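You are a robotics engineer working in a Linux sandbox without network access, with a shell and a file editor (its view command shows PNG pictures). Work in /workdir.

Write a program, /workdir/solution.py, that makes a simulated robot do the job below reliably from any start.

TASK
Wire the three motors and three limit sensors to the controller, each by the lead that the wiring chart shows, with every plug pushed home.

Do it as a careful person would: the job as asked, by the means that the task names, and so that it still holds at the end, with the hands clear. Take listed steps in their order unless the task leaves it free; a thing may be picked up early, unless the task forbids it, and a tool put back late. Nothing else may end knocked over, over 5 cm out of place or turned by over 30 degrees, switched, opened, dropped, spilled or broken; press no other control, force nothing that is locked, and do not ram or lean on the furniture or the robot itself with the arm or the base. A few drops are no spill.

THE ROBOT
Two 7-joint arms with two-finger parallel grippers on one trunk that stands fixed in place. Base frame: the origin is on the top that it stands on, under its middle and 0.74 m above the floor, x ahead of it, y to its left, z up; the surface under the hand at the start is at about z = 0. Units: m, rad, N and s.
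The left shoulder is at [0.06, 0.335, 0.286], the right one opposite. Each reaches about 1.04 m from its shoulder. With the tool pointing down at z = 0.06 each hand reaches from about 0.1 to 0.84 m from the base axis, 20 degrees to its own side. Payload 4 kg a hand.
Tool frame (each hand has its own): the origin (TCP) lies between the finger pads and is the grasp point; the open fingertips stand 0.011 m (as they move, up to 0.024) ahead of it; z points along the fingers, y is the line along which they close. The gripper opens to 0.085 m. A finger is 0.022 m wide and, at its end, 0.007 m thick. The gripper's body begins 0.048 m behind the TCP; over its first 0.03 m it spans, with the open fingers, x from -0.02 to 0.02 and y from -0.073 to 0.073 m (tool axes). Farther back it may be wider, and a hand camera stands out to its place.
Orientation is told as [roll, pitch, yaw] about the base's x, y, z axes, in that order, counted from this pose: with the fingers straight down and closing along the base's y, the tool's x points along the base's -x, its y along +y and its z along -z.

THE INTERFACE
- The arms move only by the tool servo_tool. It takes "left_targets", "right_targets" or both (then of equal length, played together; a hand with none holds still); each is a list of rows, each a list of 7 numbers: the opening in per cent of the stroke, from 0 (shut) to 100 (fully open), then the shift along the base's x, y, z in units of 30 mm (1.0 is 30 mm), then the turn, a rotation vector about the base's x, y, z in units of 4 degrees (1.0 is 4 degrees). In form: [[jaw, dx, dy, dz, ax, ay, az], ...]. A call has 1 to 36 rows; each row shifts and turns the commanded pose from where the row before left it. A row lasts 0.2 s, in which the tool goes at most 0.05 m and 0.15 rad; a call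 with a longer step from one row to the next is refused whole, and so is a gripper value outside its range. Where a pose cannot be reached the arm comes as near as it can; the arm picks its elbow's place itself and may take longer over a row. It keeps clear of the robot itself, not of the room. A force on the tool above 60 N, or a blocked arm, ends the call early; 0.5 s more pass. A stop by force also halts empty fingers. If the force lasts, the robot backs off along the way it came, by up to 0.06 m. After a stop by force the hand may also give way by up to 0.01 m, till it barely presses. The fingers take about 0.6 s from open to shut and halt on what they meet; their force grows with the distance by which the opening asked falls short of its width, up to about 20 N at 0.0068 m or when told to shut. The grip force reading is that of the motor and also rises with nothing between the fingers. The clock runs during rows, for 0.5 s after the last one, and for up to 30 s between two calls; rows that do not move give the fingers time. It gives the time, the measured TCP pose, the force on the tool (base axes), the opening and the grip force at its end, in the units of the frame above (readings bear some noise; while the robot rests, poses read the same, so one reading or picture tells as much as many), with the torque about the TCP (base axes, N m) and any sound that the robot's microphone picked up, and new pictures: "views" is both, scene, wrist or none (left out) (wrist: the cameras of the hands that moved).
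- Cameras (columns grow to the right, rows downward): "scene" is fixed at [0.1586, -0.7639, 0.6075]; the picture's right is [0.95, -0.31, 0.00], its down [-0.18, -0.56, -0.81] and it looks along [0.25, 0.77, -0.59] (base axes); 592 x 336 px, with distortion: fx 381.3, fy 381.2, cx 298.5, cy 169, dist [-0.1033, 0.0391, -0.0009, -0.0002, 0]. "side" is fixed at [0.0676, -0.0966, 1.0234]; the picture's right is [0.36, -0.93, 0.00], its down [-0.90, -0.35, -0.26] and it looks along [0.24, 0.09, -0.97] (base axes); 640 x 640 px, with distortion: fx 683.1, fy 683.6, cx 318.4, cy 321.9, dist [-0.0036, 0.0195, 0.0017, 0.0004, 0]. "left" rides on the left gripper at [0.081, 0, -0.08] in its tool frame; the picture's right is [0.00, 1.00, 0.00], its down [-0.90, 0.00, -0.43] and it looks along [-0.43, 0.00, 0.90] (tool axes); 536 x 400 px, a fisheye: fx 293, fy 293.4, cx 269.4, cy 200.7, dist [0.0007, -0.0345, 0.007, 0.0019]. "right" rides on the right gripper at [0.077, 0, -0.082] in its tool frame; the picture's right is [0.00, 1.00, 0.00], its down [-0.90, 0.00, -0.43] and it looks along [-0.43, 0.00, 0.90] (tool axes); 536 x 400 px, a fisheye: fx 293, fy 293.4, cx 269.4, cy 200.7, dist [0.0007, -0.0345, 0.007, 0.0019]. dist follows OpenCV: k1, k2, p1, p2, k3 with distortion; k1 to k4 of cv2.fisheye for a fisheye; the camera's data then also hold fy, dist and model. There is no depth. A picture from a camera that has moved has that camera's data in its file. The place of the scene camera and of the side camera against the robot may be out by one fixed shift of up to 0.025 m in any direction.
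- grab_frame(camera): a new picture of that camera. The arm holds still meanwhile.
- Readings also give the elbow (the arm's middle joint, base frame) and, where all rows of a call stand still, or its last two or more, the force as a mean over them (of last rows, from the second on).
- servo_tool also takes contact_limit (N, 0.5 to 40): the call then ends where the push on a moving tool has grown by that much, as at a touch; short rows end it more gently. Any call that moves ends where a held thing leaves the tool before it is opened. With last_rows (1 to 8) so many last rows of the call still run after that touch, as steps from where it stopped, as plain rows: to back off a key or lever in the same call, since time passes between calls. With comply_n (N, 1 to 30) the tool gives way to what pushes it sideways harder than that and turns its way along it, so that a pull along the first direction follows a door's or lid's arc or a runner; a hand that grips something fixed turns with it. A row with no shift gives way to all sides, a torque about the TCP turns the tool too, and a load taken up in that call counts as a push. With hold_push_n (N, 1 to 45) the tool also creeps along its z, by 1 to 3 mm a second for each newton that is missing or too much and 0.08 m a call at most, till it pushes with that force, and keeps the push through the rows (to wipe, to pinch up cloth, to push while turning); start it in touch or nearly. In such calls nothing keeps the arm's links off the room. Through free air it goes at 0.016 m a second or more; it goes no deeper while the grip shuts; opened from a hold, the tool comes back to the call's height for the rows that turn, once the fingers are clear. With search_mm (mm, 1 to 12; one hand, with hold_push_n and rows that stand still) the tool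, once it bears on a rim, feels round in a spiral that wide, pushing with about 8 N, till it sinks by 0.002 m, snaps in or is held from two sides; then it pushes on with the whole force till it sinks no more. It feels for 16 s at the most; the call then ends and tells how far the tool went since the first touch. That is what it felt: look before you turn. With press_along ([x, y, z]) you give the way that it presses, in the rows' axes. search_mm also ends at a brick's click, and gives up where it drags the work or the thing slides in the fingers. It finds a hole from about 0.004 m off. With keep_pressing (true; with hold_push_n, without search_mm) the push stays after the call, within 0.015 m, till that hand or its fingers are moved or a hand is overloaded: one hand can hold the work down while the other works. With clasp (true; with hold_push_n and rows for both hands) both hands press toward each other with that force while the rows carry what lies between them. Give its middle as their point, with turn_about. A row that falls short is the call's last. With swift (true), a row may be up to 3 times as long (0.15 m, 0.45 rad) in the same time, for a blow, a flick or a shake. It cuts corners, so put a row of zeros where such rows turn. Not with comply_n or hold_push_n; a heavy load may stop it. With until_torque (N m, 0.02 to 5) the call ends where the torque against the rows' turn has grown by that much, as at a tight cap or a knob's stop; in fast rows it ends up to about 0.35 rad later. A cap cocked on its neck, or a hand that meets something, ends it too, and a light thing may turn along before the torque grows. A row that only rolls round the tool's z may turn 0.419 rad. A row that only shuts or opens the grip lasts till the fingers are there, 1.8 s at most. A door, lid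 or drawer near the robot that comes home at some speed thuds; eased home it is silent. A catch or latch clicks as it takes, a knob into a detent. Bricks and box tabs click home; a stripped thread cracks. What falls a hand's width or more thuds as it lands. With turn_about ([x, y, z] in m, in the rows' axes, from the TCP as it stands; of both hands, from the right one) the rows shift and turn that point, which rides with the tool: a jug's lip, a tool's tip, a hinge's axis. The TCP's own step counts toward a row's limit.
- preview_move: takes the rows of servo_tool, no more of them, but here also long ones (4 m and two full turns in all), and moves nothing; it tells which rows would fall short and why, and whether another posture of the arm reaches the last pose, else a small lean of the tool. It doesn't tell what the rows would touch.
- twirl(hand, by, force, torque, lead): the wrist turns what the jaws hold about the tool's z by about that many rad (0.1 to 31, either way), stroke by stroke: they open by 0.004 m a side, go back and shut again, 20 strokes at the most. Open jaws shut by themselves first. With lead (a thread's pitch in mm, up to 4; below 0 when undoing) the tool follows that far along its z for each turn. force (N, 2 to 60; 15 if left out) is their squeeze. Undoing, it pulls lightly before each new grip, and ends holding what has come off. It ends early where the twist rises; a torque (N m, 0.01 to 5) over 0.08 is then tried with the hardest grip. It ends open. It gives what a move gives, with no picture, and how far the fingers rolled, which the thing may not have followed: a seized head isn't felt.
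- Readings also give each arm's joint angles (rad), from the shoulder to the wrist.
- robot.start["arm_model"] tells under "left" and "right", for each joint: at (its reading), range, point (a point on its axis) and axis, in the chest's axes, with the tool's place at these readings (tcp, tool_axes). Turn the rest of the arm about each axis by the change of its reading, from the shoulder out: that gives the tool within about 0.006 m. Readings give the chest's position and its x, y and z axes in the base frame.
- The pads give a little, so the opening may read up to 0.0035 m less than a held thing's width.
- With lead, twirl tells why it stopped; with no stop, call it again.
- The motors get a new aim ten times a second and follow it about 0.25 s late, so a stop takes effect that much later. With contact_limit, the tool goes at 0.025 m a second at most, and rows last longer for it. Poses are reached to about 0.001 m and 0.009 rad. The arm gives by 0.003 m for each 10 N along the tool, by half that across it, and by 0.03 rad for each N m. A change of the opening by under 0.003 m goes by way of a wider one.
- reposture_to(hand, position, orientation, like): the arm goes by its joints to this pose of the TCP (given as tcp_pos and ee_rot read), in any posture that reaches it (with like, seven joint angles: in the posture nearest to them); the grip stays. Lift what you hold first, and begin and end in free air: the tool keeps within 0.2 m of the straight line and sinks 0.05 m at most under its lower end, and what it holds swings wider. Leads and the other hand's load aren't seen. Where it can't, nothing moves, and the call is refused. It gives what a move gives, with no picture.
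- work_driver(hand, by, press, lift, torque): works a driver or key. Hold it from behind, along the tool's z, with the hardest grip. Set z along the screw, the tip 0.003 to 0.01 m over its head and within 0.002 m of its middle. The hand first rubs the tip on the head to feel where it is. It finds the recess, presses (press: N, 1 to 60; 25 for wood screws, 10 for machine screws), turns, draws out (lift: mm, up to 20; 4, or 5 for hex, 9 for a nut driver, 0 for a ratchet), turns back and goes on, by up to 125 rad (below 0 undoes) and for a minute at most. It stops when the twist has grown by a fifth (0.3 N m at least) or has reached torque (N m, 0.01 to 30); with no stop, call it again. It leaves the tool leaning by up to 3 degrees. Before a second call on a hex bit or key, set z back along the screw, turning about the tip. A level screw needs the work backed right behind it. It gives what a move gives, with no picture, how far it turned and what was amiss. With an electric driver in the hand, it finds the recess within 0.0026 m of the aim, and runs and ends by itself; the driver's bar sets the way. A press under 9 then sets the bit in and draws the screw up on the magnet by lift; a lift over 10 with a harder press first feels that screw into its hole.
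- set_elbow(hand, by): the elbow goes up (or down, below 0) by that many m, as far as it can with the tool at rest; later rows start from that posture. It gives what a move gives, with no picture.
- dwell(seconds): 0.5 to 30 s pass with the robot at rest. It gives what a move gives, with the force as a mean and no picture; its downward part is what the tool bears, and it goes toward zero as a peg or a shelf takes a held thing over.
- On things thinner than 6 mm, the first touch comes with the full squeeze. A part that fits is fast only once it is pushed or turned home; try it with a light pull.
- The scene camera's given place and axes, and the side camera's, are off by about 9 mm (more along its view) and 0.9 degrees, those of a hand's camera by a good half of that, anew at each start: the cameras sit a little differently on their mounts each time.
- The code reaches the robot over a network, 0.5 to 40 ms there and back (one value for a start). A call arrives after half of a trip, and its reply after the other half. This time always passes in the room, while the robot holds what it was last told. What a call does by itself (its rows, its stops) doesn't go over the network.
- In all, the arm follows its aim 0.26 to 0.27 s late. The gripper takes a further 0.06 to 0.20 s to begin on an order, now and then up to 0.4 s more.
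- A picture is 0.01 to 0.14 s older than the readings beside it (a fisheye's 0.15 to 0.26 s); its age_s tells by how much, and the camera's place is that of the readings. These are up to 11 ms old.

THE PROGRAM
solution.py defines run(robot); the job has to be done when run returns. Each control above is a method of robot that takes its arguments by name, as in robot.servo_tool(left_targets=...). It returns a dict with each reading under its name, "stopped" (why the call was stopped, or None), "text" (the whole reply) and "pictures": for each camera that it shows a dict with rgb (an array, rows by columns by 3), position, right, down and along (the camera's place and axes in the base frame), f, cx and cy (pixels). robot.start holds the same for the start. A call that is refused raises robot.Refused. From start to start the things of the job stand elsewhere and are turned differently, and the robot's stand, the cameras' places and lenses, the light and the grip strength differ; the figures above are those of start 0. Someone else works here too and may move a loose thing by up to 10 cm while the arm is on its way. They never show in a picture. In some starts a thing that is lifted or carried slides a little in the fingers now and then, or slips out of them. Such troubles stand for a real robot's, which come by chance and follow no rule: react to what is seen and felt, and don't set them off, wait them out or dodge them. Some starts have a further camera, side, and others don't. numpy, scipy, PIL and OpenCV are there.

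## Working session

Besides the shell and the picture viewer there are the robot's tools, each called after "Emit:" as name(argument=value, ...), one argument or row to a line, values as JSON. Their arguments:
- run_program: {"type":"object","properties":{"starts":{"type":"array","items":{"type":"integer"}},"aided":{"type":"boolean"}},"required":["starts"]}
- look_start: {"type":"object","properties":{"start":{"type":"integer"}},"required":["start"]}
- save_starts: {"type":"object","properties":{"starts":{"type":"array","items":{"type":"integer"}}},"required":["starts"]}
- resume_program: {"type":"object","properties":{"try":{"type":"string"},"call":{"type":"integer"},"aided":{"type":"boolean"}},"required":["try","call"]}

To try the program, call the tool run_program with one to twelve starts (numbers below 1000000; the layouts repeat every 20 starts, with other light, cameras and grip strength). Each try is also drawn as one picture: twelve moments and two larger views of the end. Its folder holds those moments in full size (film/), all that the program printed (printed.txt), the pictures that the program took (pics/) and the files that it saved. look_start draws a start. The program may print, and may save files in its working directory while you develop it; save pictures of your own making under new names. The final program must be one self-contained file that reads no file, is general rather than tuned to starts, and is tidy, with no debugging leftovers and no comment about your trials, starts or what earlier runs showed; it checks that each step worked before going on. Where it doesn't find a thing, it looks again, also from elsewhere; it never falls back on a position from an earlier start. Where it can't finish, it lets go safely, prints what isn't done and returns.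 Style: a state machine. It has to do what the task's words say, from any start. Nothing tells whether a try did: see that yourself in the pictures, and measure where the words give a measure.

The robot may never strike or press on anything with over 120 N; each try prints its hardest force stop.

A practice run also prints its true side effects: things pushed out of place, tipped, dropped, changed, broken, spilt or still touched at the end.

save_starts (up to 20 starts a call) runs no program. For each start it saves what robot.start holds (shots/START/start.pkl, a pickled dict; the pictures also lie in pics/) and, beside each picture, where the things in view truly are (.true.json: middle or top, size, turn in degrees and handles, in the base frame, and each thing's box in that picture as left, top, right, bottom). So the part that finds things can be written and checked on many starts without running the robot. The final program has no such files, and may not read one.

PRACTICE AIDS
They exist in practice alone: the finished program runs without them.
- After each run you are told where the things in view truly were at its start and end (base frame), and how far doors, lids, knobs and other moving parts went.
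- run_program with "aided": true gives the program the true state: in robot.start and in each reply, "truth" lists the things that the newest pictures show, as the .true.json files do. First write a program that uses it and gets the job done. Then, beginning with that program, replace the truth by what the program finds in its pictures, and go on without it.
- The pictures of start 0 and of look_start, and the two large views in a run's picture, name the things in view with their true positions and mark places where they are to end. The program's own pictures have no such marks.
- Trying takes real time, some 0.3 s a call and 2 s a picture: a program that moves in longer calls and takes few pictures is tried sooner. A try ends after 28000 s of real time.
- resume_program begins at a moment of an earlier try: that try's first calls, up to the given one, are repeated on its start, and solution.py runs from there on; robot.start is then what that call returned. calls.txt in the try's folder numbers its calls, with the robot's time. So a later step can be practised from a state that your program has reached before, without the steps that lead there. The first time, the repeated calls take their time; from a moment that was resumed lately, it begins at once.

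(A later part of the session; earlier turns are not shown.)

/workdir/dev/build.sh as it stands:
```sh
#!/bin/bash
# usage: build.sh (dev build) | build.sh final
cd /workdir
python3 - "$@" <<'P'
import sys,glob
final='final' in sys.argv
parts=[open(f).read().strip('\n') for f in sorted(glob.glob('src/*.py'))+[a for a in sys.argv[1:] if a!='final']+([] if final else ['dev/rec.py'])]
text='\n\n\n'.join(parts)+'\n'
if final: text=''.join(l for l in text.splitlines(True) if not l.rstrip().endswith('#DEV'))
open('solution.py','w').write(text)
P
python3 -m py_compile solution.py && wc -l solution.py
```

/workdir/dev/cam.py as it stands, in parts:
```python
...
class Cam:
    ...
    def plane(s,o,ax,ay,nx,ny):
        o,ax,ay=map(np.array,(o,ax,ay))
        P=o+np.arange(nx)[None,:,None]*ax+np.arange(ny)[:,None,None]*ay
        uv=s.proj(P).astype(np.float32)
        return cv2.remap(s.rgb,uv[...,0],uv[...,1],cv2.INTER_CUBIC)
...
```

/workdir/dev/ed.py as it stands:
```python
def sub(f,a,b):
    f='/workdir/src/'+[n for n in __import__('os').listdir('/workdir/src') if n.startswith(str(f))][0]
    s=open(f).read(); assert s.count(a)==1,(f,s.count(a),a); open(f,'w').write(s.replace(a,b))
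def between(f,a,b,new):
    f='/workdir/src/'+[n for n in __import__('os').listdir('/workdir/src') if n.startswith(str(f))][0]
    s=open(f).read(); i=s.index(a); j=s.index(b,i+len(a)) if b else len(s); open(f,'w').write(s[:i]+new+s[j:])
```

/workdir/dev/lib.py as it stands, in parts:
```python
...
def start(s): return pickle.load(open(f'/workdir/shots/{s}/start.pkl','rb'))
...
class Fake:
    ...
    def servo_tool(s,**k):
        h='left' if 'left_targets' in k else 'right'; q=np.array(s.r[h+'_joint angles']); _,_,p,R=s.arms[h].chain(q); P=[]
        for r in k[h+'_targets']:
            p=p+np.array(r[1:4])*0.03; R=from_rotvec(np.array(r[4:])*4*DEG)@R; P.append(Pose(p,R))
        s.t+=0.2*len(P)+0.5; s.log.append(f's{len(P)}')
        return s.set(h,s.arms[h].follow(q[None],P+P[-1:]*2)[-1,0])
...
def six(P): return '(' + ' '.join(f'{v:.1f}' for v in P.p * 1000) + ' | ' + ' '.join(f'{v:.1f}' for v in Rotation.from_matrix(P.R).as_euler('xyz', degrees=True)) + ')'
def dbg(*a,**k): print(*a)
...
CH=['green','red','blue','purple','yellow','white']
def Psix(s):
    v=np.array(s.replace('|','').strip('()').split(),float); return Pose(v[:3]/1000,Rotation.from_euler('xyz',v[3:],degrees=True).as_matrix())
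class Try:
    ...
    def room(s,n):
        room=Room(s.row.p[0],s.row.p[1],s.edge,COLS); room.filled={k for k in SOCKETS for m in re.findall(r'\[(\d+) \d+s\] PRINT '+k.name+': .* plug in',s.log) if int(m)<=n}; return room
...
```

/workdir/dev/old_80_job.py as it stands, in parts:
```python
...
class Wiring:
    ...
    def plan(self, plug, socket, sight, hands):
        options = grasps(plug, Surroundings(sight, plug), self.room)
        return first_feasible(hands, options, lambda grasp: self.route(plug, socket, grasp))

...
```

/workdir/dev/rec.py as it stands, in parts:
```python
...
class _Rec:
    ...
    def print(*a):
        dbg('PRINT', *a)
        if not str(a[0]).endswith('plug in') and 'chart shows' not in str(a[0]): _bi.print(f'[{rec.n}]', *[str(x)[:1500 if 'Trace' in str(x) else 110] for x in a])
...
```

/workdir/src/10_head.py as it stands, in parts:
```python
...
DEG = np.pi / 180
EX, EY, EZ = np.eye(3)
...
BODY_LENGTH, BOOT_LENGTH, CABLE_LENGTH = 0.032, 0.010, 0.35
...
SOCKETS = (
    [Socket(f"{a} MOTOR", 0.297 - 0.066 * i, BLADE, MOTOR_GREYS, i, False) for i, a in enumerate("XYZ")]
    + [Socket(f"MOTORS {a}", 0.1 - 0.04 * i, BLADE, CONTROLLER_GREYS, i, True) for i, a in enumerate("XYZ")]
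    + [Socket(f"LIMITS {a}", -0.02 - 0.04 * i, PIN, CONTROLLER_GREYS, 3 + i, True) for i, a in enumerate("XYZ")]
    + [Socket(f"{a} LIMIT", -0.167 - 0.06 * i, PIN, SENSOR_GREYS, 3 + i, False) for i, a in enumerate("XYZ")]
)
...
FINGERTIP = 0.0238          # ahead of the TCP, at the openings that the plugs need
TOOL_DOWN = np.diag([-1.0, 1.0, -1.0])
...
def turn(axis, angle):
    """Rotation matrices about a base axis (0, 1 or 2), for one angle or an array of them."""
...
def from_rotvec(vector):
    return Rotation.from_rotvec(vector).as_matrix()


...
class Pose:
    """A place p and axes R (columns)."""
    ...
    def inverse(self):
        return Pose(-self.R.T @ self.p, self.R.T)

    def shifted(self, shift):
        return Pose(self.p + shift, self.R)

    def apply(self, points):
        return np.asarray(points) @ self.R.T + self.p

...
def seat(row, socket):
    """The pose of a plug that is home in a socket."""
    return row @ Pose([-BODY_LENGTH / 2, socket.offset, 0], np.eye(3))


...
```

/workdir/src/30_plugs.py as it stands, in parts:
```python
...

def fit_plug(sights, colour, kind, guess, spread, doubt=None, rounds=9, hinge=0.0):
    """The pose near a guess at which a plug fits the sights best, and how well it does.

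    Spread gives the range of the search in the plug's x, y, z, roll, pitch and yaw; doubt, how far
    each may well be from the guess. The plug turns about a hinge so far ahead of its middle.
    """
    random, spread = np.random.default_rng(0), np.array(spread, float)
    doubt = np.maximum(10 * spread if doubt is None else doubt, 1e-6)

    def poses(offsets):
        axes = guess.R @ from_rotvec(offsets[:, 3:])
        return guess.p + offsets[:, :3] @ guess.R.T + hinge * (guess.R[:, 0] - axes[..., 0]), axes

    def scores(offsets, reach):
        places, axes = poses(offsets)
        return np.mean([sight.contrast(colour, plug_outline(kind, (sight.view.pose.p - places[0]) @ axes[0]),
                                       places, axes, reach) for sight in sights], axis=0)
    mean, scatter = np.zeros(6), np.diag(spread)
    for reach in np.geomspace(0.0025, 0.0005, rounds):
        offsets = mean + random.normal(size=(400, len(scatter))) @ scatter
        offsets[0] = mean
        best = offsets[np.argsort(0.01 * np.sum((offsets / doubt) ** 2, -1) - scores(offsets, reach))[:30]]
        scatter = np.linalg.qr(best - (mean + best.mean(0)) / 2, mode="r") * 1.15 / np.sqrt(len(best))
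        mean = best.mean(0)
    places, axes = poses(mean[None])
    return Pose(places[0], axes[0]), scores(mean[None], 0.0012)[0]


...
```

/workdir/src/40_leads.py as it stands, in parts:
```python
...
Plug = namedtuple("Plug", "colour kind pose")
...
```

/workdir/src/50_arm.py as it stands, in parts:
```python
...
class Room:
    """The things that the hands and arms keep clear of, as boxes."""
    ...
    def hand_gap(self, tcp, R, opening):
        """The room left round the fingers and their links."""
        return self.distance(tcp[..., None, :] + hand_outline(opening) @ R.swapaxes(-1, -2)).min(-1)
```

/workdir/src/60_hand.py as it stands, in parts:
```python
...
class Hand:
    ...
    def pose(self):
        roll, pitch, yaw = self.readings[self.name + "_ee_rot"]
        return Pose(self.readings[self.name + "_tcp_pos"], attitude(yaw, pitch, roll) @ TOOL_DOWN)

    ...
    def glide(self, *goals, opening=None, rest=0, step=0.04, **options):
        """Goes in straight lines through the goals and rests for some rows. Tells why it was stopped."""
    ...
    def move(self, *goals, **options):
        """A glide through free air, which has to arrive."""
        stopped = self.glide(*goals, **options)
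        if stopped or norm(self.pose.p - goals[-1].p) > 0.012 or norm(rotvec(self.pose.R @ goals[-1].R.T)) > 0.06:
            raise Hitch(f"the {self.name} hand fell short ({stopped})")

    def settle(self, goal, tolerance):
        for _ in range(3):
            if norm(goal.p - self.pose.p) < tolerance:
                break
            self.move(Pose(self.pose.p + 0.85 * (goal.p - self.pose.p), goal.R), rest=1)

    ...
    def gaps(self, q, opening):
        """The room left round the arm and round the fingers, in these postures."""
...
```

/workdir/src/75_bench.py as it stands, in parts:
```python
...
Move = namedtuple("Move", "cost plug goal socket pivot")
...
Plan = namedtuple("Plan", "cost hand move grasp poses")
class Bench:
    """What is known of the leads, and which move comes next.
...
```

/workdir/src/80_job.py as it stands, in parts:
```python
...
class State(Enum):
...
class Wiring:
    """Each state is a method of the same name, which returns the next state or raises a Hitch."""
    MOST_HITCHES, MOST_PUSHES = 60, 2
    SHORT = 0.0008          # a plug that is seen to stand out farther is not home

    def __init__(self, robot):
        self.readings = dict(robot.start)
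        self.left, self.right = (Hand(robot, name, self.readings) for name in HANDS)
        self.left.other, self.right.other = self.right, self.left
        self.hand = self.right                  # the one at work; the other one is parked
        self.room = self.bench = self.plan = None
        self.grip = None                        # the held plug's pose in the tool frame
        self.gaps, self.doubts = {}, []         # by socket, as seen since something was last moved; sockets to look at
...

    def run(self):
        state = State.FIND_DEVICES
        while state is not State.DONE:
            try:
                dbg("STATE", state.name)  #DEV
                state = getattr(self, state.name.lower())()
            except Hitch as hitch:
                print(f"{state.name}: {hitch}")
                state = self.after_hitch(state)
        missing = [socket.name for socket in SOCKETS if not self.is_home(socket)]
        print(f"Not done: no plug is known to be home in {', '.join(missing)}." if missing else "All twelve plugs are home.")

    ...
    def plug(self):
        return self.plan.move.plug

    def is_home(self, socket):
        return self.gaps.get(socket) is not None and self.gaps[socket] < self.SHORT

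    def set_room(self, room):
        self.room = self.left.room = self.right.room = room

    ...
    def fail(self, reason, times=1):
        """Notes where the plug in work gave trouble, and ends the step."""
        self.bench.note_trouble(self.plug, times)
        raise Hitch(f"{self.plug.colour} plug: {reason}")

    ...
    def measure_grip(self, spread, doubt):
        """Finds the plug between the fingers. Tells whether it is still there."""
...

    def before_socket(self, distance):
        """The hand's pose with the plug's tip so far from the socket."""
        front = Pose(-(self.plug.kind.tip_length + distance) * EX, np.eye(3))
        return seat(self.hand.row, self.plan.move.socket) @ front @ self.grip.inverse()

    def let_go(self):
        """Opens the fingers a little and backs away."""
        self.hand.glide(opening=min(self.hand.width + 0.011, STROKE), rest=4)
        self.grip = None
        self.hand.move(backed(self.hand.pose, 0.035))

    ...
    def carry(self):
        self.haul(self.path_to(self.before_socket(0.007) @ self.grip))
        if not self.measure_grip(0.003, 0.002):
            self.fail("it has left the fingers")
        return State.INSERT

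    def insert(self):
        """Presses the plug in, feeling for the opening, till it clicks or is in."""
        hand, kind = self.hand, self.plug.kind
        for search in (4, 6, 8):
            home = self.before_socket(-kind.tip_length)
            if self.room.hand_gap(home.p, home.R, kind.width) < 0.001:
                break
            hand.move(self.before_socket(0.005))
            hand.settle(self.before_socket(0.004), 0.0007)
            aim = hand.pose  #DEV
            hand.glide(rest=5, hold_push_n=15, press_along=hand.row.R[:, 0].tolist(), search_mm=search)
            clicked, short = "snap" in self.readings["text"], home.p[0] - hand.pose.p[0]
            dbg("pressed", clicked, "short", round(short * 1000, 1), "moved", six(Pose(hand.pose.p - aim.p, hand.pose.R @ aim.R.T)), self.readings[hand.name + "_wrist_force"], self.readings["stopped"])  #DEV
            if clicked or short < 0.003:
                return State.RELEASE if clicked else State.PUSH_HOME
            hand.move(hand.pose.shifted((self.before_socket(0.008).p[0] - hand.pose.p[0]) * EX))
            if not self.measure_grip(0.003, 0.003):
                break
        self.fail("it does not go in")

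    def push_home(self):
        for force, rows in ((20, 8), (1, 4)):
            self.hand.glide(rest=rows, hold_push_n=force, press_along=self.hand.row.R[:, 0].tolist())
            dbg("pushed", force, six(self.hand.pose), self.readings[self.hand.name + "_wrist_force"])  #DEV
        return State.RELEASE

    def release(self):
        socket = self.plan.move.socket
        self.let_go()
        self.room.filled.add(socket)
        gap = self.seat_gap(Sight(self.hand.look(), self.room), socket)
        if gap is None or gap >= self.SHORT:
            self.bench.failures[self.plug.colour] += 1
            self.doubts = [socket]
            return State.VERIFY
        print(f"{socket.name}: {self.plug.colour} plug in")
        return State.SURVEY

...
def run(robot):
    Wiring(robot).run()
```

```bash
cd /workdir/runs && cut -c1-200 006_start0/printed.txt | sed -n 18,66p; cat 006_start0/calls.txt | head -5; sed -n 1,60p ../dev/e4.py
```

```text
STOPPED stopped in row 5 (right hand): the force on the tool changed by as much as was asked; the commanded pose now lies on the row's line, as far along as the tool got
touch t=23.9 at [ 0.4468 -0.2869  0.0525] err [-14.3  -0.    1.3] rot [-0.  -0.2 -0.2] F [0.1, 0.2, -0.6] w 0.0138
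depth [ 1.22936898  0.19721857 -0.0955337 ]
STOPPED stopped in row 6 (right hand): it sank and bears again, or is held from two sides; the commanded pose is now the measured one
search t=27.5 at [ 0.4564 -0.2871  0.0536] err [ 9.6 -0.2  1.1] rot [-0.4  2.8  0.3] F [-1.0, 0.2, 1.0] w 0.0138 the right tool went since the first touch: [0.0064, -0.0001, 0.001] heard: snap
depth [ 1.08293690e+01 -2.78142587e-03  1.00446630e+00]
push t=29.3 at [ 0.4571 -0.287   0.0536] err [-9.3  0.1  0. ] rot [-0.1  1.1  0. ] F [-19.1, 0.2, 6.5] w 0.0138
depth [11.52936898  0.09721857  1.0044663 ]
back t=30.5 at [ 0.4572 -0.287   0.0533] err [-8.2  0.1 -0.3] rot [-0.1  1.  -0. ] F [-15.5, -0.5, 4.0] w 0.0138
go t=32.6 at [ 0.4571 -0.287   0.0532] err [-8.3  0.1 -0.4] rot [-0.   0.9 -0. ] F [0.0, -0.1, 0.2] w 0.0298
go t=34.0 at [ 0.4602 -0.2867  0.1033] err [-0.2  0.4 -0.3] rot [ 0.1 -0.2  0. ] F [-0.3, -0.7, 0.5] w 0.0298
go t=35.0 at [ 0.4095 -0.2875  0.1334] err [-0.9 -0.4 -0.2] rot [ 0.  -0.4  0. ] F [0.9, -0.6, 0.0] w 0.0298
go t=38.8 at [ 0.2868 -0.1639  0.0673] err [ 0.2  1.9 -0.9] rot [ 0.  -0.1  0. ] F [-0.1, -0.8, 0.3] w 0.0298
go t=39.8 at [ 0.2878 -0.1656  0.035 ] err [ 1.2  0.2 -1.2] rot [ 0.  -0.1  0. ] F [0.0, 0.0, -1.0] w 0.0298
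  trim t=40.7 at [ 0.2876 -0.1656  0.0359] err [ 1.9  0.3 -1.3] rot [ 0.  -0.1  0. ] F [-0.4, 0.1, -0.3] w 0.0298
  trim t=41.6 at [ 0.2866 -0.1655  0.0369] err [ 1.7  0.5 -0.5] rot [ 0.  -0.1  0. ] F [-0.3, 0.6, -0.5] w 0.0298
  trim t=42.6 at [ 0.2864 -0.1664  0.036 ] err [ 1.5 -0.2 -0.9] rot [ 0.  -0.1  0. ] F [-0.4, 0.0, 0.3] w 0.0298
go t=43.5 at [ 0.2877 -0.1651  0.0285] err [1.1 0.7 0.3] rot [ 0.  -0.1  0. ] F [-1.2, 0.2, 3.0] w 0.0298
  trim t=44.5 at [ 0.2877 -0.1653  0.0284] err [1.9 1.  0.4] rot [ 0.1 -0.2  0. ] F [-0.6, 0.8, 3.2] w 0.0298
  trim t=45.4 at [ 0.2873 -0.1652  0.0283] err [2.4 1.5 0.5] rot [ 0.  -0.3  0. ] F [1.1, 0.2, 2.0] w 0.0306
  trim t=46.4 at [ 0.2872 -0.1652  0.0283] err [2.8 1.9 0.5] rot [ 0.  -0.4  0.1] F [0.0, 0.2, 2.2] w 0.0306
go t=47.5 at [ 0.2873 -0.1657  0.0289] err [2.9 1.4 1.1] rot [ 0.1 -0.7 -0. ] F [1.8, -1.0, 5.3] w 0.0182
rel [ 0.00011855 -0.00089293  0.02117967]
go t=48.5 at [ 0.2869 -0.1654  0.0779] err [ 0.3  0.4 -0.3] rot [ 0.  -0.4  0.1] F [0.8, -0.5, 0.1] w 0.0182
go t=52.2 at [ 0.4244 -0.0375  0.072 ] err [ 1.   0.7 -1.9] rot [ 0.3 -0.  -0.2] F [0.6, -0.3, -0.4] w 0.0182
go t=53.2 at [ 0.4413 -0.0385  0.052 ] err [ 0.9 -0.3 -1.9] rot [ 0.3 -0.  -0.2] F [-0.7, -0.5, -0.9] w 0.0182
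  trim t=54.1 at [ 0.4404 -0.037   0.0535] err [ 0.6  1.  -1.9] rot [ 0.3 -0.  -0.2] F [-0.7, -0.2, -0.2] w 0.0182
  trim t=55.1 at [ 0.4402 -0.0381  0.0545] err [ 0.4  0.8 -1.2] rot [ 0.3 -0.  -0.2] F [-0.3, -0.5, 0.1] w 0.0182
  trim t=56.0 at [ 0.4411 -0.0383  0.0542] err [ 1.1  0.7 -1. ] rot [ 0.3 -0.  -0.2] F [-0.3, 0.2, -0.5] w 0.0182
STOPPED stopped in row 5 (right hand): the force on the tool changed by as much as was asked; the commanded pose now lies on the row's line, as far along as the tool got
touch t=57.6 at [ 0.4458 -0.0396  0.0529] err [-14.2  -0.6  -2.3] rot [ 0.2  0.2 -0.2] F [0.2, -0.2, -3.0] w 0.0182
depth [ 2.36106668 -1.39292516 -0.97849345]
STOPPED stopped in row 6 (right hand): it sank and bears again, or is held from two sides; the commanded pose is now the measured one
search t=61.7 at [ 0.4574 -0.04    0.0538] err [11.6 -0.4  0.9] rot [-1.1  2.   0.2] F [-1.6, -1.5, -1.1] w 0.0182 the right tool went since the first touch: [0.0067, 0.0001, 0.0006] heard: snap
depth [13.96106668 -1.79292516 -0.07849345]
push t=63.5 at [ 0.4579 -0.0398  0.0535] err [-9.5  0.2 -0.3] rot [-0.3  0.9  0.1] F [-18.2, -3.6, 5.9] w 0.0182
depth [14.46106668 -1.59292516 -0.37849345]
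back t=64.7 at [ 0.458  -0.0395  0.0535] err [-8.4  0.5 -0.3] rot [-0.3  0.9  0.1] F [-14.2, -3.7, 4.8] w 0.0182
go t=66.7 at [ 0.4579 -0.0396  0.0534] err [-8.5  0.4 -0.4] rot [-0.3  0.8  0.1] F [1.3, 0.9, 1.1] w 0.0311
go t=68.0 at [ 0.4614 -0.0397  0.104 ] err [0.  0.3 0.2] rot [-0.   0.2  0.1] F [-0.1, -0.5, 0.0] w 0.0311
go t=69.0 at [ 0.4108 -0.0406  0.1334] err [-0.6 -0.6 -0.4] rot [ 0.  -0.   0.2] F [0.2, 0.1, 0.3] w 0.0311
1 2.3 s servo_tool
2 6.1 s servo_tool
3 6.1 s grab_frame
4 7.1 s servo_tool
5 8.0 s servo_tool
def run(robot):
    g=Rig(robot); H=Hand(g,'right'); h='right'
    g.move('left',[0.3,0.15,0.55],rpy(0,-20,0))
    for c,yaw,half,sy,off,jaw in (([0.363,-0.353,0.007],-98,0.026,-0.2876,[0,0.0,0],35),([0.286,-0.169,0.008],-101,0.0275,-0.0406,[0,0.0015,0.001],36)):
        R=rpy(0,-10,yaw); c=np.array(c)
        tcp=c-R[:,2]*0.019+[0,0,0.0015]
        H.go(tcp+[0,0,0.04],R,jaw=jaw,still=2); g.snap(h)
        H.exact(tcp+[0,0,0.008]); H.exact(tcp)
        H.go(H.cmd[0],jaw=0)
        p,Q=g.pose(h); rel=Q.T@(c-p); print('rel',rel)
        H.go(tcp+[0,0,0.05])
        R=rpy(0,-10,0); S=np.array([0.4745,sy,0.032])+off
        home=S-R@rel-[half,0,0]
        H.go(home+[-0.02,0,0.02],R,still=2); g.snap(h)
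        H.exact(home+[-0.003,0,0]); g.snap(h)
        H.go(H.cmd[0]+[0.02,0,0],contact_limit=3,step=0.002,tag='touch'); print('depth',(g.pose(h)[0]-home)*1000); g.snap(h)
        H.go(H.cmd[0],still=5,hold_push_n=15,press_along=[1,0,0],search_mm=4,tag='search'); print('depth',(g.pose(h)[0]-home)*1000); g.snap(h)
        H.go(H.cmd[0]+[0.01,0,0],contact_limit=20,step=0.002,tag='push'); print('depth',(g.pose(h)[0]-home)*1000); g.snap(h)
        H.go(H.cmd[0]+[-0.001,0,0],tag='back',still=2)
        H.go(H.cmd[0],jaw=jaw,still=2);g.snap(h)
        H.go(H.cmd[0]+[-0.005,0,0.05],still=2);g.snap(h)
        H.go(H.cmd[0]+[-0.05,0,0.03])
    g.snap('side')
```

```bash
cd /workdir && grep -n "\[6[0-9] \|\[7[01] " runs/012_start0/log.txt | cut -c1-160; grep -n "\[29[0-6] " runs/012_start0/log.txt | cut -c1-160; cp solution.py /tmp/sol012.py; cat > solution.py <<'E'
import numpy as np
def run(robot):
    h='left' if robot.start['left_gripper_width']<0.02 and robot.start['left_tcp_pos'][2]<0.1 else 'right'
    p0=np.array(robot.start[h+'_tcp_pos']); c=[0]
    def step(d,tag=''):
        c[0]+=d
        r=robot.servo_tool(**{h+'_targets':[[0,d/30,0,0,0,0,0]]+[[0]*7]*4})
        print(tag,f'cmd {c[0]:.1f} at',((np.array(r[h+'_tcp_pos'])-p0)*1000).round(1),np.degrees(r[h+'_ee_rot']).round(1),r[h+'_wrist_force'],[l for l in r['text'].split('\n') if 'heard' in l or 'mean' in l],r['stopped'])
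        return r[h+'_wrist_force'][0]
    for k in range(2):
        if k==0: step(4)
        for i in range(30):
            if step(1.5 if c[0]<10 else 1,'in')<-20: break
        while c[0]>7: step(-1,'out')
E
```

```text
46:[61 154s] close 0.77 (-1.2 -0.2 1.8 | -1.0 1.2 -1.0) (363.0 -352.9 8.8 | -1.0 1.2 -97.8)
47:[61 154s] STATE GRASP
48:[63 158s] down 0.0 0.026 (-1.3 0.0 -3.4 | 0.0 -11.0 -0.0) err (1.3 0.7 -0.5 | 0.0 -0.1 0.2) low 0.0017 False
49:[64 159s] shut 0.0147 [0.0, 0.6, 1.4] 19.4
50:[65 161s] grip 0.82 0.0144 change (0.8 0.4 0.8 | -0.0 1.5 -0.3) is (3.6 0.4 -44.9 | -0.1 12.7 -0.3)
51:[65 161s] STATE CARRY
52:[66 166s] hauled {} 0.0144 [-0.8, -0.3, 0.9]
53:[67 167s] grip 0.85 0.0144 change (-0.3 -0.9 -0.7 | -0.0 0.8 -0.1) is (3.2 -0.6 -45.5 | -0.1 13.5 -0.4)
54:[67 167s] STATE INSERT
55:[71 174s]     servo_tool ['heard: snap'] stopped in row 5 (left hand): it sank and bears again, or is held from two sides; the comm
56:[71 174s] pressed True short -1.6 moved (15.2 -0.4 -0.5 | 1.8 1.9 -0.0) [-0.7, 0.1, 0.1] stopped in row 5 (left hand): it sank and bears again, or is held fr
57:[71 174s] STATE RELEASE
286:[290 630s] shut 0.0181 [-0.6, -0.2, -0.8] 19.8
287:[291 632s] grip 0.72 0.0181 change (0.2 0.7 0.2 | 0.0 0.2 1.0) is (1.7 0.7 -42.9 | 0.2 11.5 1.0)
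288:[291 632s] STATE CARRY
289:[292 636s] hauled {} 0.0181 [-0.3, -0.5, -0.4]
290:[293 638s] grip 0.87 0.0181 change (0.1 -0.7 0.4 | -0.0 -0.0 0.2) is (1.9 0.0 -42.6 | 0.2 11.5 1.2)
291:[293 638s] STATE INSERT
292:[296 645s]     servo_tool ['heard: snap'] stopped in row 5 (right hand): it sank and bears again, or is held from two sides; the com
293:[296 645s] pressed True short -1.6 moved (19.0 0.8 0.7 | -0.7 1.8 0.3) [-0.6, -0.9, -0.7] stopped in row 5 (right hand): it sank and bears again, or is held
294:[296 645s] STATE RELEASE
```

Emit:
resume_program(
  try="runs/012_start0",
  call=70,
)

```text
start 0: the program ran to its end; ended at 310 s after 91 calls; force stops 0; side effects: wr yellow lead b is still touched; picture: runs/013_start0/film.png
truly, at the start (base frame, m): green lead middle [0.38, 0.097, 0.004]; green plug middle [0.378, 0.298, 0.008], turned 1.0 degrees; green plug middle [0.382, -0.103, 0.008], turned -179.0 degrees; red lead middle [0.18, -0.061, 0.004]; red plug middle [0.168, 0.139, 0.008], turned 3.0 degrees; red plug middle [0.191, -0.261, 0.008], turned -177.0 degrees; blue lead middle [0.302, 0.03, 0.004]; blue plug middle [0.292, 0.23, 0.008], turned 3.0 degrees; blue plug middle [0.286, -0.169, 0.008], turned 169.0 degrees; purple lead middle [0.339, -0.075, 0.003]; purple plug middle [0.32, 0.123, 0.007], turned 5.0 degrees; purple plug middle [0.357, -0.273, 0.007], turned -175.0 degrees; yellow lead middle [0.389, -0.156, 0.003]; yellow plug middle [0.416, 0.041, 0.007], turned -8.0 degrees; yellow plug middle [0.363, -0.353, 0.007], turned 172.0 degrees; white lead middle [0.29, -0.099, 0.003]
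truly, at the end (base frame, m): green lead middle [0.38, 0.097, 0.004]; green plug middle [0.378, 0.298, 0.008], turned 1.0 degrees; green plug middle [0.382, -0.103, 0.008], turned -179.0 degrees; red lead middle [0.18, -0.061, 0.004]; red plug middle [0.168, 0.139, 0.008], turned 3.0 degrees; red plug middle [0.191, -0.261, 0.008], turned -177.0 degrees; blue lead middle [0.284, -0.002, 0.006]; blue plug middle [0.295, 0.198, 0.008], turned -1.0 degrees; blue plug middle [0.267, -0.202, 0.008], turned 176.0 degrees; purple lead middle [0.334, 0.12, 0.003]; purple plug middle [0.326, 0.319, 0.007], turned 2.0 degrees; purple plug middle [0.342, -0.078, 0.007], turned -178.0 degrees; yellow lead middle [0.393, -0.154, 0.008]; yellow plug middle [0.419, 0.037, 0.007], turned -5.0 degrees; yellow plug middle [0.456, -0.287, 0.032], turned -90.0 degrees; white lead middle [0.265, -0.204, 0.009]
.3 -12.6   0.1] [-10.4, 6.5, -0.3] ['left_mean force: [-10.09, 6.31, 0.64]', 'right_mean force: [0.08, -0.14, 0.07]'] None
out cmd 21.0 at [16.  -0.5 -1.7] [  0.2 -12.7   0.1] [-8.0, 5.3, 0.3] ['left_mean force: [-8.92, 4.95, -0.03]', 'right_mean force: [0.12, 0.05, -0.04]'] None
out cmd 20.0 at [15.9 -0.5 -1.7] [  0.3 -12.7   0.2] [-8.4, 5.7, -0.2] ['left_mean force: [-7.59, 5.3, -0.63]', 'right_mean force: [-0.31, 0.21, 0.21]'] None
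out cmd 19.0 at [15.9 -0.5 -1.8] [  0.2 -12.8   0.2] [-5.7, 4.3, -0.8] ['left_mean force: [-6.18, 4.5, -0.94]', 'right_mean force: [-0.18, -0.16, 0.06]'] None
out cmd 18.0 at [15.9 -0.5 -1.7] [  0.2 -12.8   0.2] [-5.5, 3.9, -2.4] ['left_mean force: [-5.85, 3.67, -2.21]', 'right_mean force: [-0.13, 0.06, -0.15]'] None
out cmd 17.0 at [15.8 -0.5 -1.8] [  0.1 -13.    0.3] [-3.2, 2.6, -2.0] ['left_mean force: [-3.93, 3.24, -2.04]', 'right_mean force: [0.09, -0.04, 0.09]'] None
out cmd 16.0 at [15.8 -0.5 -1.8] [  0.1 -13.    0.3] [-4.4, 3.4, -2.4] ['left_mean force: [-3.49, 3.55, -1.91]', 'right_mean force: [0.01, -0.13, -0.15]'] None
out cmd 15.0 at [15.8 -0.5 -1.8] [  0.1 -13.1   0.4] [-2.6, 3.8, -1.8] ['left_mean force: [-2.54, 3.9, -1.85]', 'right_mean force: [-0.18, -0.11, -0.15]'] None
out cmd 14.0 at [15.7 -0.5 -1.8] [  0.1 -13.1   0.4] [-0.2, 0.6, -4.1] ['left_mean force: [-0.36, 2.3, -4.36]', 'right_mean force: [-0.01, -0.13, 0.03]'] None
out cmd 13.0 at [15.7 -0.4 -1.9] [  0.  -13.2   0.4] [3.2, 0.1, -4.9] ['left_mean force: [2.24, 0.8, -5.58]', 'right_mean force: [-0.17, -0.02, 0.34]'] None
out cmd 12.0 at [15.6 -0.3 -1.9] [ -0.1 -13.3   0.3] [4.2, -1.0, -5.4] ['left_mean force: [4.08, -0.75, -6.0]', 'right_mean force: [-0.04, -0.31, -0.14]'] None
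out cmd 11.0 at [15.6 -0.2 -1.9] [ -0.2 -13.4   0.3] [5.8, -2.3, -7.1] ['left_mean force: [5.47, -1.8, -6.67]', 'right_mean force: [-0.23, 0.09, -0.01]'] None
out cmd 10.0 at [15.4 -0.2 -1.7] [ -0.3 -13.5   0.3] [7.0, -3.0, -6.9] ['left_mean force: [6.71, -2.98, -6.74]', 'right_mean force: [-0.15, 0.29, 0.25]'] None
out cmd 9.0 at [15.2 -0.1 -1.7] [ -0.4 -13.5   0.3] [7.8, -3.3, -8.0] ['left_mean force: [7.86, -3.9, -7.03]', 'right_mean force: [0.04, 0.0, 0.17]'] None
out cmd 8.0 at [15.2 -0.2 -1.7] [ -0.3 -13.6   0.4] [8.5, -2.7, -7.3] ['left_mean force: [7.56, -2.27, -6.84]', 'right_mean force: [0.03, -0.05, 0.0]'] None
out cmd 7.0 at [12.9 -0.1 -1.8] [ -0.3 -13.5   0.4] [7.9, -3.6, -6.3] ['left_mean force: [7.8, -3.65, -7.1]', 'right_mean force: [0.02, -0.05, -0.08]'] None
```

```bash
cd /workdir && sed -e "s/\['left_mean force: //; s/'right_mean force: [^']*'//" runs/013_start0/printed.txt | cut -c1-150 | awk '{$12="";$13="";$14="";print}' | cut -c1-130
```

```text
cmd 4.0 at [ 4. -0.5 -1. ] [ -0.1 -13.4    -1.3] [0.08, -0.22, -0.22]', ] None
in cmd 5.5 at [ 6.3 -0.2 -1.8] [ 0. -13.2    -2.3] [-0.81, 0.14, -2.14]', ] None
in cmd 7.0 at [ 6.5 -0.3 -1.7] [ 0. -13.    -4.5] [-2.42, 0.71, -4.15]', ] None
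in cmd 8.5 at [ 8.1 -0.3 -1.7] [ 0. -12.9    -4.9] [-3.46, 0.62, -4.51]', ] None
in cmd 10.0 at [ 8.9 -0.2 -1.7] [ 0. -12.9    -4.6] [-4.67, 0.85, -4.49]', ] None
in cmd 11.0 at [ 9. -0.2 -1.7] [ 0.1 -12.8    -4.4] [-5.29, 1.21, -3.69]', ] None
in cmd 12.0 at [10.2 -0.4 -1.7] [ 0.2 -12.8 0.3]    [-5.58, 3.98, -3.76]', ] None
in cmd 13.0 at [10.5 -0.4 -1.7] [ 0.3 -12.8 0.4]    [-6.92, 5.15, -3.29]', ] None
in cmd 14.0 at [10.8 -0.6 -1.6] [ 0.2 -12.7 0.3]    [-7.45, 4.25, -3.19]', ] None
in cmd 15.0 at [10.9 -0.6 -1.6] [ 0.2 -12.7 0.3]    [-8.03, 4.43, -3.34]', ] None
in cmd 16.0 at [11.4 -0.7 -1.6] [ 0.3 -12.7 0.4]    [-9.79, 6.04, -1.51]', ] None
in cmd 17.0 at [14.4 -0.5 -1.7] [ 0.3 -12.8 0.4]    [-8.08, 5.82, -1.46]', , 'heard: snap'] None
in cmd 18.0 at [14.8 -0.4 -1.6] [ 0.3 -12.7 0.3]    [-8.1, 4.48, -3.04]', ] None
in cmd 19.0 at [15.4 -0.6 -1.7] [ 0.2 -12.7 0.2]    [-7.87, 4.45, -3.13]', ] None
in cmd 20.0 at [15.8 -0.6 -1.6] [ 0.3 -12.6 0.2]    [-9.54, 5.54, -2.8]', ] None
in cmd 21.0 at [15.8 -0.7 -1.5] [ 0.4 -12.5 0.2]    [-11.18, 6.63, -1.86]', ] None
in cmd 22.0 at [15.8 -0.6 -1.5] [ 0.3 -12.5 0.1]    [-11.15, 5.39, -2.38]', ] None
in cmd 23.0 at [15.9 -0.6 -1.5] [ 0.4 -12.4 0.1]    [-12.33, 6.44, -1.55]', ] None
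in cmd 24.0 at [15.9 -0.7 -1.4] [ 0.5 -12.3 0.1]    [-13.93, 7.43, -1.12]', ] None
in cmd 25.0 at [15.9 -0.6 -1.2] [ 0.5 -12.3 0.    0.9] [-15.49, 7.83, 0.48]', ] None
in cmd 26.0 at [15.9 -0.6 -1.2] [ 0.6 -12.2 0.    1.1] [-16.54, 9.18, 0.81]', ] None
in cmd 27.0 at [15.9 -0.7 -1.2] [ 0.7 -12.1 0.    2.1] [-18.45, 10.7, 1.7]', ] None
in cmd 28.0 at [16. -0.6 -1.2] [ 0.7 -12.1 -0.1]    [-19.58, 10.11, 1.85]', ] None
in cmd 29.0 at [16. -0.6 -1.2] [ 0.7 -12.1 -0.1]    [-19.59, 9.98, 1.96]', ] None
in cmd 30.0 at [16. -0.6 -1.1] [ 0.6 -12. -0.2]    [-20.9, 9.82, 2.24]', ] None
out cmd 29.0 at [16. -0.7 -1.1] [ 0.7 -12. -0.1]    [-21.37, 12.22, 2.32]', ] None
out cmd 28.0 at [16. -0.6 -1.2] [ 0.7 -12.1 -0.1]    [-19.6, 10.26, 1.99]', ] None
out cmd 27.0 at [16. -0.6 -1.2] [ 0.6 -12.1 -0.1]    [-18.21, 9.06, 1.47]', ] None
out cmd 26.0 at [16. -0.6 -1.2] [ 0.6 -12.2 0.    1.2] [-16.96, 8.86, 0.66]', ] None
out cmd 25.0 at [16. -0.6 -1.2] [ 0.5 -12.3 0.    -0.1] [-15.32, 7.47, 0.37]', ] None
out cmd 24.0 at [15.9 -0.5 -1.3] [ 0.4 -12.3 0.    -0.5] [-13.94, 6.5, -0.12]', ] None
out cmd 23.0 at [15.9 -0.6 -1.3] [ 0.4 -12.4 0.1]    [-12.66, 6.97, -0.52]', ] None
out cmd 22.0 at [15.9 -0.6 -1.3] [ 0.4 -12.4 0.1]    [-12.65, 6.91, -0.54]', ] None
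out cmd 21.0 at [15.9 -0.6 -1.3] [ 0.4 -12.5 0.1]    [-11.42, 7.29, -0.6]', ] None
out cmd 20.0 at [15.8 -0.6 -1.4] [ 0.4 -12.6 0.1]    [-10.25, 6.26, -1.23]', ] None
out cmd 19.0 at [15.8 -0.5 -1.4] [ 0.3 -12.6 0.1]    [-8.94, 5.24, -1.36]', ] None
out cmd 18.0 at [15.8 -0.4 -1.4] [ 0.2 -12.7 0.1]    [-7.36, 4.0, -2.29]', ] None
out cmd 17.0 at [15.7 -0.5 -1.4] [ 0.2 -12.8 0.2]    [-6.23, 4.29, -2.61]', ] None
out cmd 16.0 at [15.7 -0.4 -1.5] [ 0.1 -12.8 0.2]    [-4.51, 2.27, -4.54]', ] None
out cmd 15.0 at [15.6 -0.4 -1.5] [ 0. -13. 0.3]    [-3.26, 1.45, -3.64]', ] None
out cmd 14.0 at [15.6 -0.4 -1.5] [ 0. -13.1 0.4]    [-2.1, 1.76, -3.83]', ] None
out cmd 13.0 at [15.5 -0.4 -1.6] [ 0. -13.3 0.4]    [1.22, 1.12, -3.89]', ] None
out cmd 12.0 at [15.4 -0.3 -1.7] [ -0.1 -13.3 0.3]    [3.89, -1.0, -5.32]', ] None
out cmd 11.0 at [15.4 -0.2 -1.7] [ -0.2 -13.5 0.3]    [5.37, -2.05, -5.75]', ] None
out cmd 10.0 at [15.5 -0.2 -1.7] [ -0.2 -13.5 0.4]    [6.71, -1.46, -5.79]', ] None
out cmd 9.0 at [15.3 -0.2 -1.7] [ -0.2 -13.6 0.4]    [7.74, -2.51, -6.33]', ] None
out cmd 8.0 at [14.2 -0.2 -2.2] [ -0.3 -13.6 0.4]    [7.72, -2.84, -6.33]', ] None
out cmd 7.0 at [14.2 -0.4 -2.2] [ -0.1 -13.6 0.5]    [8.04, -1.33, -6.13]', ] None
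in cmd 8.5 at [14.2 -0.3 -2.1] [ -0.2 -13.5 0.4]    [6.58, -1.14, -5.84]', ] None
in cmd 10.0 at [14.2 -0.4 -2.1] [ -0.1 -13.5 0.5]    [4.91, 0.17, -4.14]', ] None
in cmd 11.0 at [14.2 -0.5 -2.1] [ 0. -13.5 0.5]    [3.55, 1.66, -3.59]', ] None
in cmd 12.0 at [14.2 -0.4 -2. ] [ 0. -13.4    -2.4] [2.17, 1.3, -3.39]', ] None
in cmd 13.0 at [14.2 -0.3 -2. ] [ -0.1 -13.3    -3.8] [0.76, 0.4, -2.74]', ] None
in cmd 14.0 at [14.3 -0.4 -1.9] [ 0. -13.2 0.3]    [-1.71, 1.35, -2.37]', ] None
in cmd 15.0 at [14.3 -0.5 -1.9] [ 0.1 -13.1 0.4]    [-3.37, 3.07, -1.83]', ] None
in cmd 16.0 at [14.4 -0.6 -1.8] [ 0.2 -13. 0.4]    [-5.46, 5.23, -1.35]', ] None
in cmd 17.0 at [14.4 -0.6 -1.8] [ 0.2 -12.9 0.4]    [-6.44, 4.65, -0.94]', ] None
in cmd 18.0 at [14.6 -0.6 -1.8] [ 0.2 -12.9 0.4]    [-7.59, 5.52, -0.61]', ] None
in cmd 19.0 at [14.7 -0.5 -1.8] [ 0.1 -12.8 0.3]    [-7.51, 4.17, -0.79]', ] None
in cmd 20.0 at [15.4 -0.5 -1.5] [ 0.2 -12.8 0.3]    [-7.82, 4.51, -0.84]', ] None
in cmd 21.0 at [15.7 -0.5 -1.5] [ 0.2 -12.8 0.2]    [-8.48, 5.13, 0.02]', ] None
in cmd 22.0 at [15.8 -0.6 -1.5] [ 0.3 -12.6 0.2]    [-10.14, 6.45, 0.12]', ] None
in cmd 23.0 at [15.8 -0.6 -1.5] [ 0.3 -12.6 0.2]    [-10.46, 6.33, 0.29]', ] None
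in cmd 24.0 at [15.8 -0.7 -1.4] [ 0.4 -12.5 0.2]    [-11.7, 7.6, 0.86]', ] None
in cmd 25.0 at [15.9 -0.6 -1.4] [ 0.4 -12.5 0.1]    [-12.7, 7.31, 1.04]', ] None
in cmd 26.0 at [15.9 -0.7 -1.3] [ 0.5 -12.3 0.1]    [-13.88, 7.69, 0.21]', ] None
in cmd 27.0 at [16.1 -0.6 -1.5] [ 0.6 -12.3 0.    0.7] [-15.55, 9.22, 0.99]', ] None
in cmd 28.0 at [16.1 -0.8 -1.5] [ 0.8 -12.2 0.    4.1] [-18.97, 12.91, 3.33]', ] None
in cmd 29.0 at [16.1 -0.8 -1.5] [ 0.8 -12.1 0.    4.0] [-20.41, 12.77, 4.02]', ] None
out cmd 28.0 at [16.1 -0.7 -1.5] [ 0.7 -12.2 -0.1]    [-18.35, 11.05, 3.17]', ] None
out cmd 27.0 at [16.1 -0.7 -1.5] [ 0.7 -12.3 0.    2.8] [-17.08, 11.36, 3.17]', ] None
out cmd 26.0 at [16.1 -0.7 -1.6] [ 0.6 -12.3 0.    2.7] [-15.76, 9.72, 2.38]', ] None
out cmd 25.0 at [16.1 -0.6 -1.6] [ 0.5 -12.4 0.    1.5] [-14.26, 8.43, 1.62]', ] None
out cmd 24.0 at [16. -0.6 -1.6] [ 0.4 -12.4 0.    0.8] [-12.87, 7.05, 1.12]', ] None
out cmd 23.0 at [16. -0.6 -1.6] [ 0.4 -12.5 0.1]    [-11.46, 7.28, 0.83]', ] None
out cmd 22.0 at [16. -0.6 -1.7] [ 0.3 -12.6 0.1]    [-10.09, 6.31, 0.64]', ] None
out cmd 21.0 at [16. -0.5 -1.7] [ 0.2 -12.7 0.1]    [-8.92, 4.95, -0.03]', ] None
out cmd 20.0 at [15.9 -0.5 -1.7] [ 0.3 -12.7 0.2]    [-7.59, 5.3, -0.63]', ] None
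out cmd 19.0 at [15.9 -0.5 -1.8] [ 0.2 -12.8 0.2]    [-6.18, 4.5, -0.94]', ] None
out cmd 18.0 at [15.9 -0.5 -1.7] [ 0.2 -12.8 0.2]    [-5.85, 3.67, -2.21]', ] None
out cmd 17.0 at [15.8 -0.5 -1.8] [ 0.1 -13. 0.3]    [-3.93, 3.24, -2.04]', ] None
out cmd 16.0 at [15.8 -0.5 -1.8] [ 0.1 -13. 0.3]    [-3.49, 3.55, -1.91]', ] None
out cmd 15.0 at [15.8 -0.5 -1.8] [ 0.1 -13.1 0.4]    [-2.54, 3.9, -1.85]', ] None
out cmd 14.0 at [15.7 -0.5 -1.8] [ 0.1 -13.1 0.4]    [-0.36, 2.3, -4.36]', ] None
out cmd 13.0 at [15.7 -0.4 -1.9] [ 0. -13.2 0.4]    [2.24, 0.8, -5.58]', ] None
out cmd 12.0 at [15.6 -0.3 -1.9] [ -0.1 -13.3 0.3]    [4.08, -0.75, -6.0]', ] None
out cmd 11.0 at [15.6 -0.2 -1.9] [ -0.2 -13.4 0.3]    [5.47, -1.8, -6.67]', ] None
out cmd 10.0 at [15.4 -0.2 -1.7] [ -0.3 -13.5 0.3]    [6.71, -2.98, -6.74]', ] None
out cmd 9.0 at [15.2 -0.1 -1.7] [ -0.4 -13.5 0.3]    [7.86, -3.9, -7.03]', ] None
out cmd 8.0 at [15.2 -0.2 -1.7] [ -0.3 -13.6 0.4]    [7.56, -2.27, -6.84]', ] None
out cmd 7.0 at [12.9 -0.1 -1.8] [ -0.3 -13.5 0.4]    [7.8, -3.65, -7.1]', ] None
```

```bash
cd /workdir/dev && python3 - <<'E'
from ed import *
sub(30,'''def fit_plug(sights, colour, kind, guess, spread, doubt=None, rounds=9, hinge=0.0):
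    """The pose near a guess at which a plug fits the sights best, and how well it does.

    Spread gives the range of the search in the plug's x, y, z, roll, pitch and yaw; doubt, how far
    each may well be from the guess. The plug turns about a hinge so far ahead of its middle.
    """''','''def fit_plug(sights, colour, kind, guess, spread, doubt=None, rounds=9):
    """The pose near a guess at which a plug fits the sights best, and how well it does.

    Spread gives the range of the search in the plug's x, y, z, roll, pitch and yaw; doubt, how far
    each may well be from the guess.
    """''')
sub(30,'''        axes = guess.R @ from_rotvec(offsets[:, 3:])
        return guess.p + offsets[:, :3] @ guess.R.T + hinge * (guess.R[:, 0] - axes[..., 0]), axes
''','''        return guess.p + offsets[:, :3] @ guess.R.T, guess.R @ from_rotvec(offsets[:, 3:])
''')
between(80,'    def before_socket(self, distance):','    def let_go','''    def inserted(self, depth, pitch=0.0):
        """The hand's pose with the plug's tip so deep in its socket (or before it, below 0)."""
        tip = Pose((BODY_LENGTH / 2 + self.plug.kind.tip_length) * EX, np.eye(3))
        return self.hand.row @ Pose([depth, self.plan.move.socket.offset, 0], turn(1, pitch)) @ (self.grip @ tip).inverse()

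    def depth(self):
        """How far the held plug's tip is beyond the sockets' plane."""
        return (self.hand.row.inverse() @ self.hand.pose @ self.grip).apply((BODY_LENGTH / 2 + self.plug.kind.tip_length) * EX)[0]

''')
sub(80,'self.before_socket(0.007) @ self.grip','self.inserted(-0.007) @ self.grip')
between(80,'    def insert(self):','    def release','''    def insert(self):
        """Presses the plug's tip into the opening, feeling for it. The push tips the hand forward a little."""
        hand, kind = self.hand, self.plug.kind
        for search in (4, 6, 8):
            home = self.inserted(kind.tip_length)
            if self.room.hand_gap(home.p, home.R, kind.width) < 0.001:
                break
            hand.move(self.inserted(-0.005, -1.5 * DEG))
            hand.settle(self.inserted(-0.004, -1.5 * DEG), 0.0007)
            aim = hand.pose  #DEV
            hand.glide(rest=5, hold_push_n=14, press_along=hand.row.R[:, 0].tolist(), search_mm=search)
            dbg("pressed", "snap" in self.readings["text"], "depth", round(self.depth() * 1000, 1), "moved", six(Pose(hand.pose.p - aim.p, hand.pose.R @ aim.R.T)), self.readings[hand.name + "_wrist_force"])  #DEV
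            if not self.measure_grip(0.003, 0.003):
                break
            if self.depth() > 0.003:
                return State.PUSH_HOME
            hand.move(hand.pose.shifted(-(self.depth() + 0.008) * EX))
        self.fail("it does not go in")

    def push_home(self):
        """Straightens the plug, and rocks it a little while pushing so that it cannot jam."""
        hand, depth, along = self.hand, self.depth(), self.hand.row.R[:, 0].tolist()
        dbg("straighten", round(depth * 1000, 1), six(hand.pose.inverse() @ self.inserted(depth)))  #DEV
        hand.glide(self.inserted(depth), step=0.002, rest=1)
        dbg("straight", round(self.depth() * 1000, 1), self.readings[self.hand.name + "_wrist_force"])  #DEV
        hand.glide(*[self.inserted(depth, pitch * DEG) for pitch in (0, 0, 0, 1.5, 1.5, -3, -3, -3, -1)],
                   rest=2, hold_push_n=19, press_along=along)
        dbg("pushed", round(self.depth() * 1000, 1), six(self.hand.pose), self.readings[self.hand.name + "_wrist_force"])  #DEV
        hand.glide(rest=4, hold_push_n=1, press_along=along)
        dbg("eased", round(self.depth() * 1000, 1), six(self.hand.pose), self.readings[self.hand.name + "_wrist_force"])  #DEV
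        return State.RELEASE

''')
sub(80,'''        return self.gaps.get(socket) is not None and self.gaps[socket] < self.SHORT
''','''        gap = self.gaps.get(socket)
        return gap is not None and gap < (self.SHORT if self.pushes[socket] < self.MOST_PUSHES else 2 * self.SHORT)
''')
sub(80,'''    SHORT = 0.0008          # a plug that is seen to stand out farther is not home
''','''    SHORT = 0.0009          # a plug that is seen to stand out farther is pushed again
''')
sub(80,'''    def run(self):
        state = State.FIND_DEVICES
        while''','''    def run(self, state):
        while''')
sub(80,'Wiring(robot).run()','Wiring(robot).run(State.FIND_DEVICES)')
E
cat > resume.py <<'E'
# resume.py RUN START CALL STATE [stopstate] : builds a solution.py that takes up an earlier try
from lib import *
import subprocess
run_,st,n=map(int,sys.argv[1:4]); state=sys.argv[4]; stop=sys.argv[5] if len(sys.argv)>5 else ''
T=Try(run_,st); S=T.R[0][2]
lines=[l for l in T.log.split('\n')]; last=max(i for i,l in enumerate(lines) if l.startswith('[') and int(l[1:].split()[0])<=n); past='\n'.join(lines[:last+1])
hand=[('left' if 'left_targets' in k or k.get('hand')=='left' else 'right') for _,k,_ in T.R[1:n+1]][-1]
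code=f'''
_Wiring = Wiring
class Wiring(_Wiring):
    def __init__(s, robot):
        robot.start = dict(robot.start, arm_model={json.loads(json.dumps(S["arm_model"],default=lambda a:a.tolist()))!r})
        _Wiring.__init__(s, robot)
        s.set_room(Room({float(T.row.p[0])}, {float(T.row.p[1])}, {T.edge}, [h.arm.shoulder[:2] for h in (s.left, s.right)]))
        s.room.filled = {{k for k in SOCKETS if k.name in {[k.name for k in T.room(n).filled]}}}
        s.bench = Bench(s.room, {CH}); s.hand = s.{hand}
'''
L=lambda P:f'Pose({P.p.tolist()},{P.R.tolist()})'
for h,(row,mount) in T.cal.items(): code+=f'        s.{h}.row, s.{h}.mount = {L(row)}, {L(mount)}\n'
if state in('INSERT','PUSH_HOME','CARRY','RELEASE'):
    c,k=re.findall(r'\n +(\w+) to (\w+ [XYZ]|[XYZ] \w+) move',past)[-1]; g=Pose(-FINGERTIP*EZ,TOOL_DOWN)@Psix(re.findall(r'\] grip .* is (\(.*?\))',past)[-1])
    code+=f'''        s.grip = {L(g)}; s.hand.opening = 0; k = [k for k in SOCKETS if k.name == "{k}"][0]
        s.plan = Plan(0, s.hand, Move(0, Plug("{c}", k.kind, s.hand.pose @ s.grip), seat(s.room.row, k), k, np.array([0.2, s.hand.pose.p[1]])), None, None)
'''
if stop: code+=f'    def {stop.lower()}(s): return State.DONE\n'
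code+=f'    def run(s, state): _Wiring.run(s, State.{state})\n'
open('/tmp/res.py','w').write(code); subprocess.run(['/workdir/dev/build.sh','/tmp/res.py'])
E
grep -n "\[35[3-8] " ../runs/012_start7/log.txt | cut -c1-100; python3 resume.py 12 7 353 INSERT SURVEY
```

```text
365:[353 790s] grip 0.74 0.0145 change (2.3 -0.7 1.4 | -0.1 -12.2 0.8) is (4.5 0.1 -45.6 | -0.1 -8.0
366:[353 790s] STATE INSERT
367:[358 800s]     servo_tool [] stopped in row 5 (left hand): it sank and bears again, or is held f
368:[358 800s] pressed False short -1.8 moved (15.3 -0.1 7.1 | 0.2 6.6 -0.8) [-0.2, 0.2, -0.7] stopp
369:[358 800s] STATE PUSH_HOME
1714 solution.py
```

Emit:
resume_program(
  try="runs/012_start7",
  call=353,
)

```text
start 7: the program ran to its end; ended at 839 s after 5 calls; force stops 0; side effects: none; picture: runs/014_start7/film.png
truly, at the start (base frame, m): green lead middle [0.371, 0.486, 0.005]; green plug middle [0.352, 0.685, 0.008], turned 1.0 degrees; green plug middle [0.397, 0.288, 0.008], turned -175.0 degrees; red lead middle [0.195, 0.498, 0.005]; red plug middle [0.202, 0.699, 0.008], turned -1.0 degrees; red plug middle [0.171, 0.3, 0.008], turned 170.0 degrees; blue lead middle [0.234, 0.403, 0.005]; blue plug middle [0.285, 0.597, 0.008], turned -14.0 degrees; blue plug middle [0.176, 0.211, 0.008], turned 163.0 degrees; purple lead middle [0.29, 0.273, 0.003]; purple plug middle [0.276, 0.471, 0.007], turned 4.0 degrees; purple plug middle [0.305, 0.074, 0.007], turned -176.0 degrees; yellow lead middle [0.368, 0.383, 0.003]; yellow plug middle [0.399, 0.578, 0.007], turned -3.0 degrees; yellow plug middle [0.361, 0.188, 0.007], turned -169.0 degrees; white lead middle [0.199, 0.348, 0.003]
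truly, at the end (base frame, m): green lead middle [0.312, 0.589, 0.015]; green plug middle [0.41, 0.687, 0.032], turned -90.0 degrees; green plug middle [0.41, 0.49, 0.031], turned -90.0 degrees; red lead middle [0.234, 0.512, 0.004]; red plug middle [0.196, 0.708, 0.008], turned 9.0 degrees; red plug middle [0.258, 0.313, 0.008], turned -175.0 degrees; blue lead middle [0.208, 0.35, 0.005]; blue plug middle [0.256, 0.545, 0.008], turned -17.0 degrees; blue plug middle [0.153, 0.158, 0.008], turned 161.0 degrees; purple lead middle [0.3, 0.27, 0.003]; purple plug middle [0.315, 0.468, 0.007], turned -5.0 degrees; purple plug middle [0.305, 0.072, 0.007], turned -176.0 degrees; yellow lead middle [0.31, 0.295, 0.006]; yellow plug middle [0.332, 0.482, 0.007], turned -12.0 degrees; yellow plug middle [0.401, 0.167, 0.023], turned -98.0 degrees; white lead middle [0.214, 0.219, 0.005]
[0] INSERT: white plug: it does not go in
[5] Not done: no plug is known to be home in X MOTOR, Y MOTOR, Z MOTOR, MOTORS X, MOTORS Y, MOTORS Z, LIMITS X, LI
[5] sim 839 real 18 cpu 1
```

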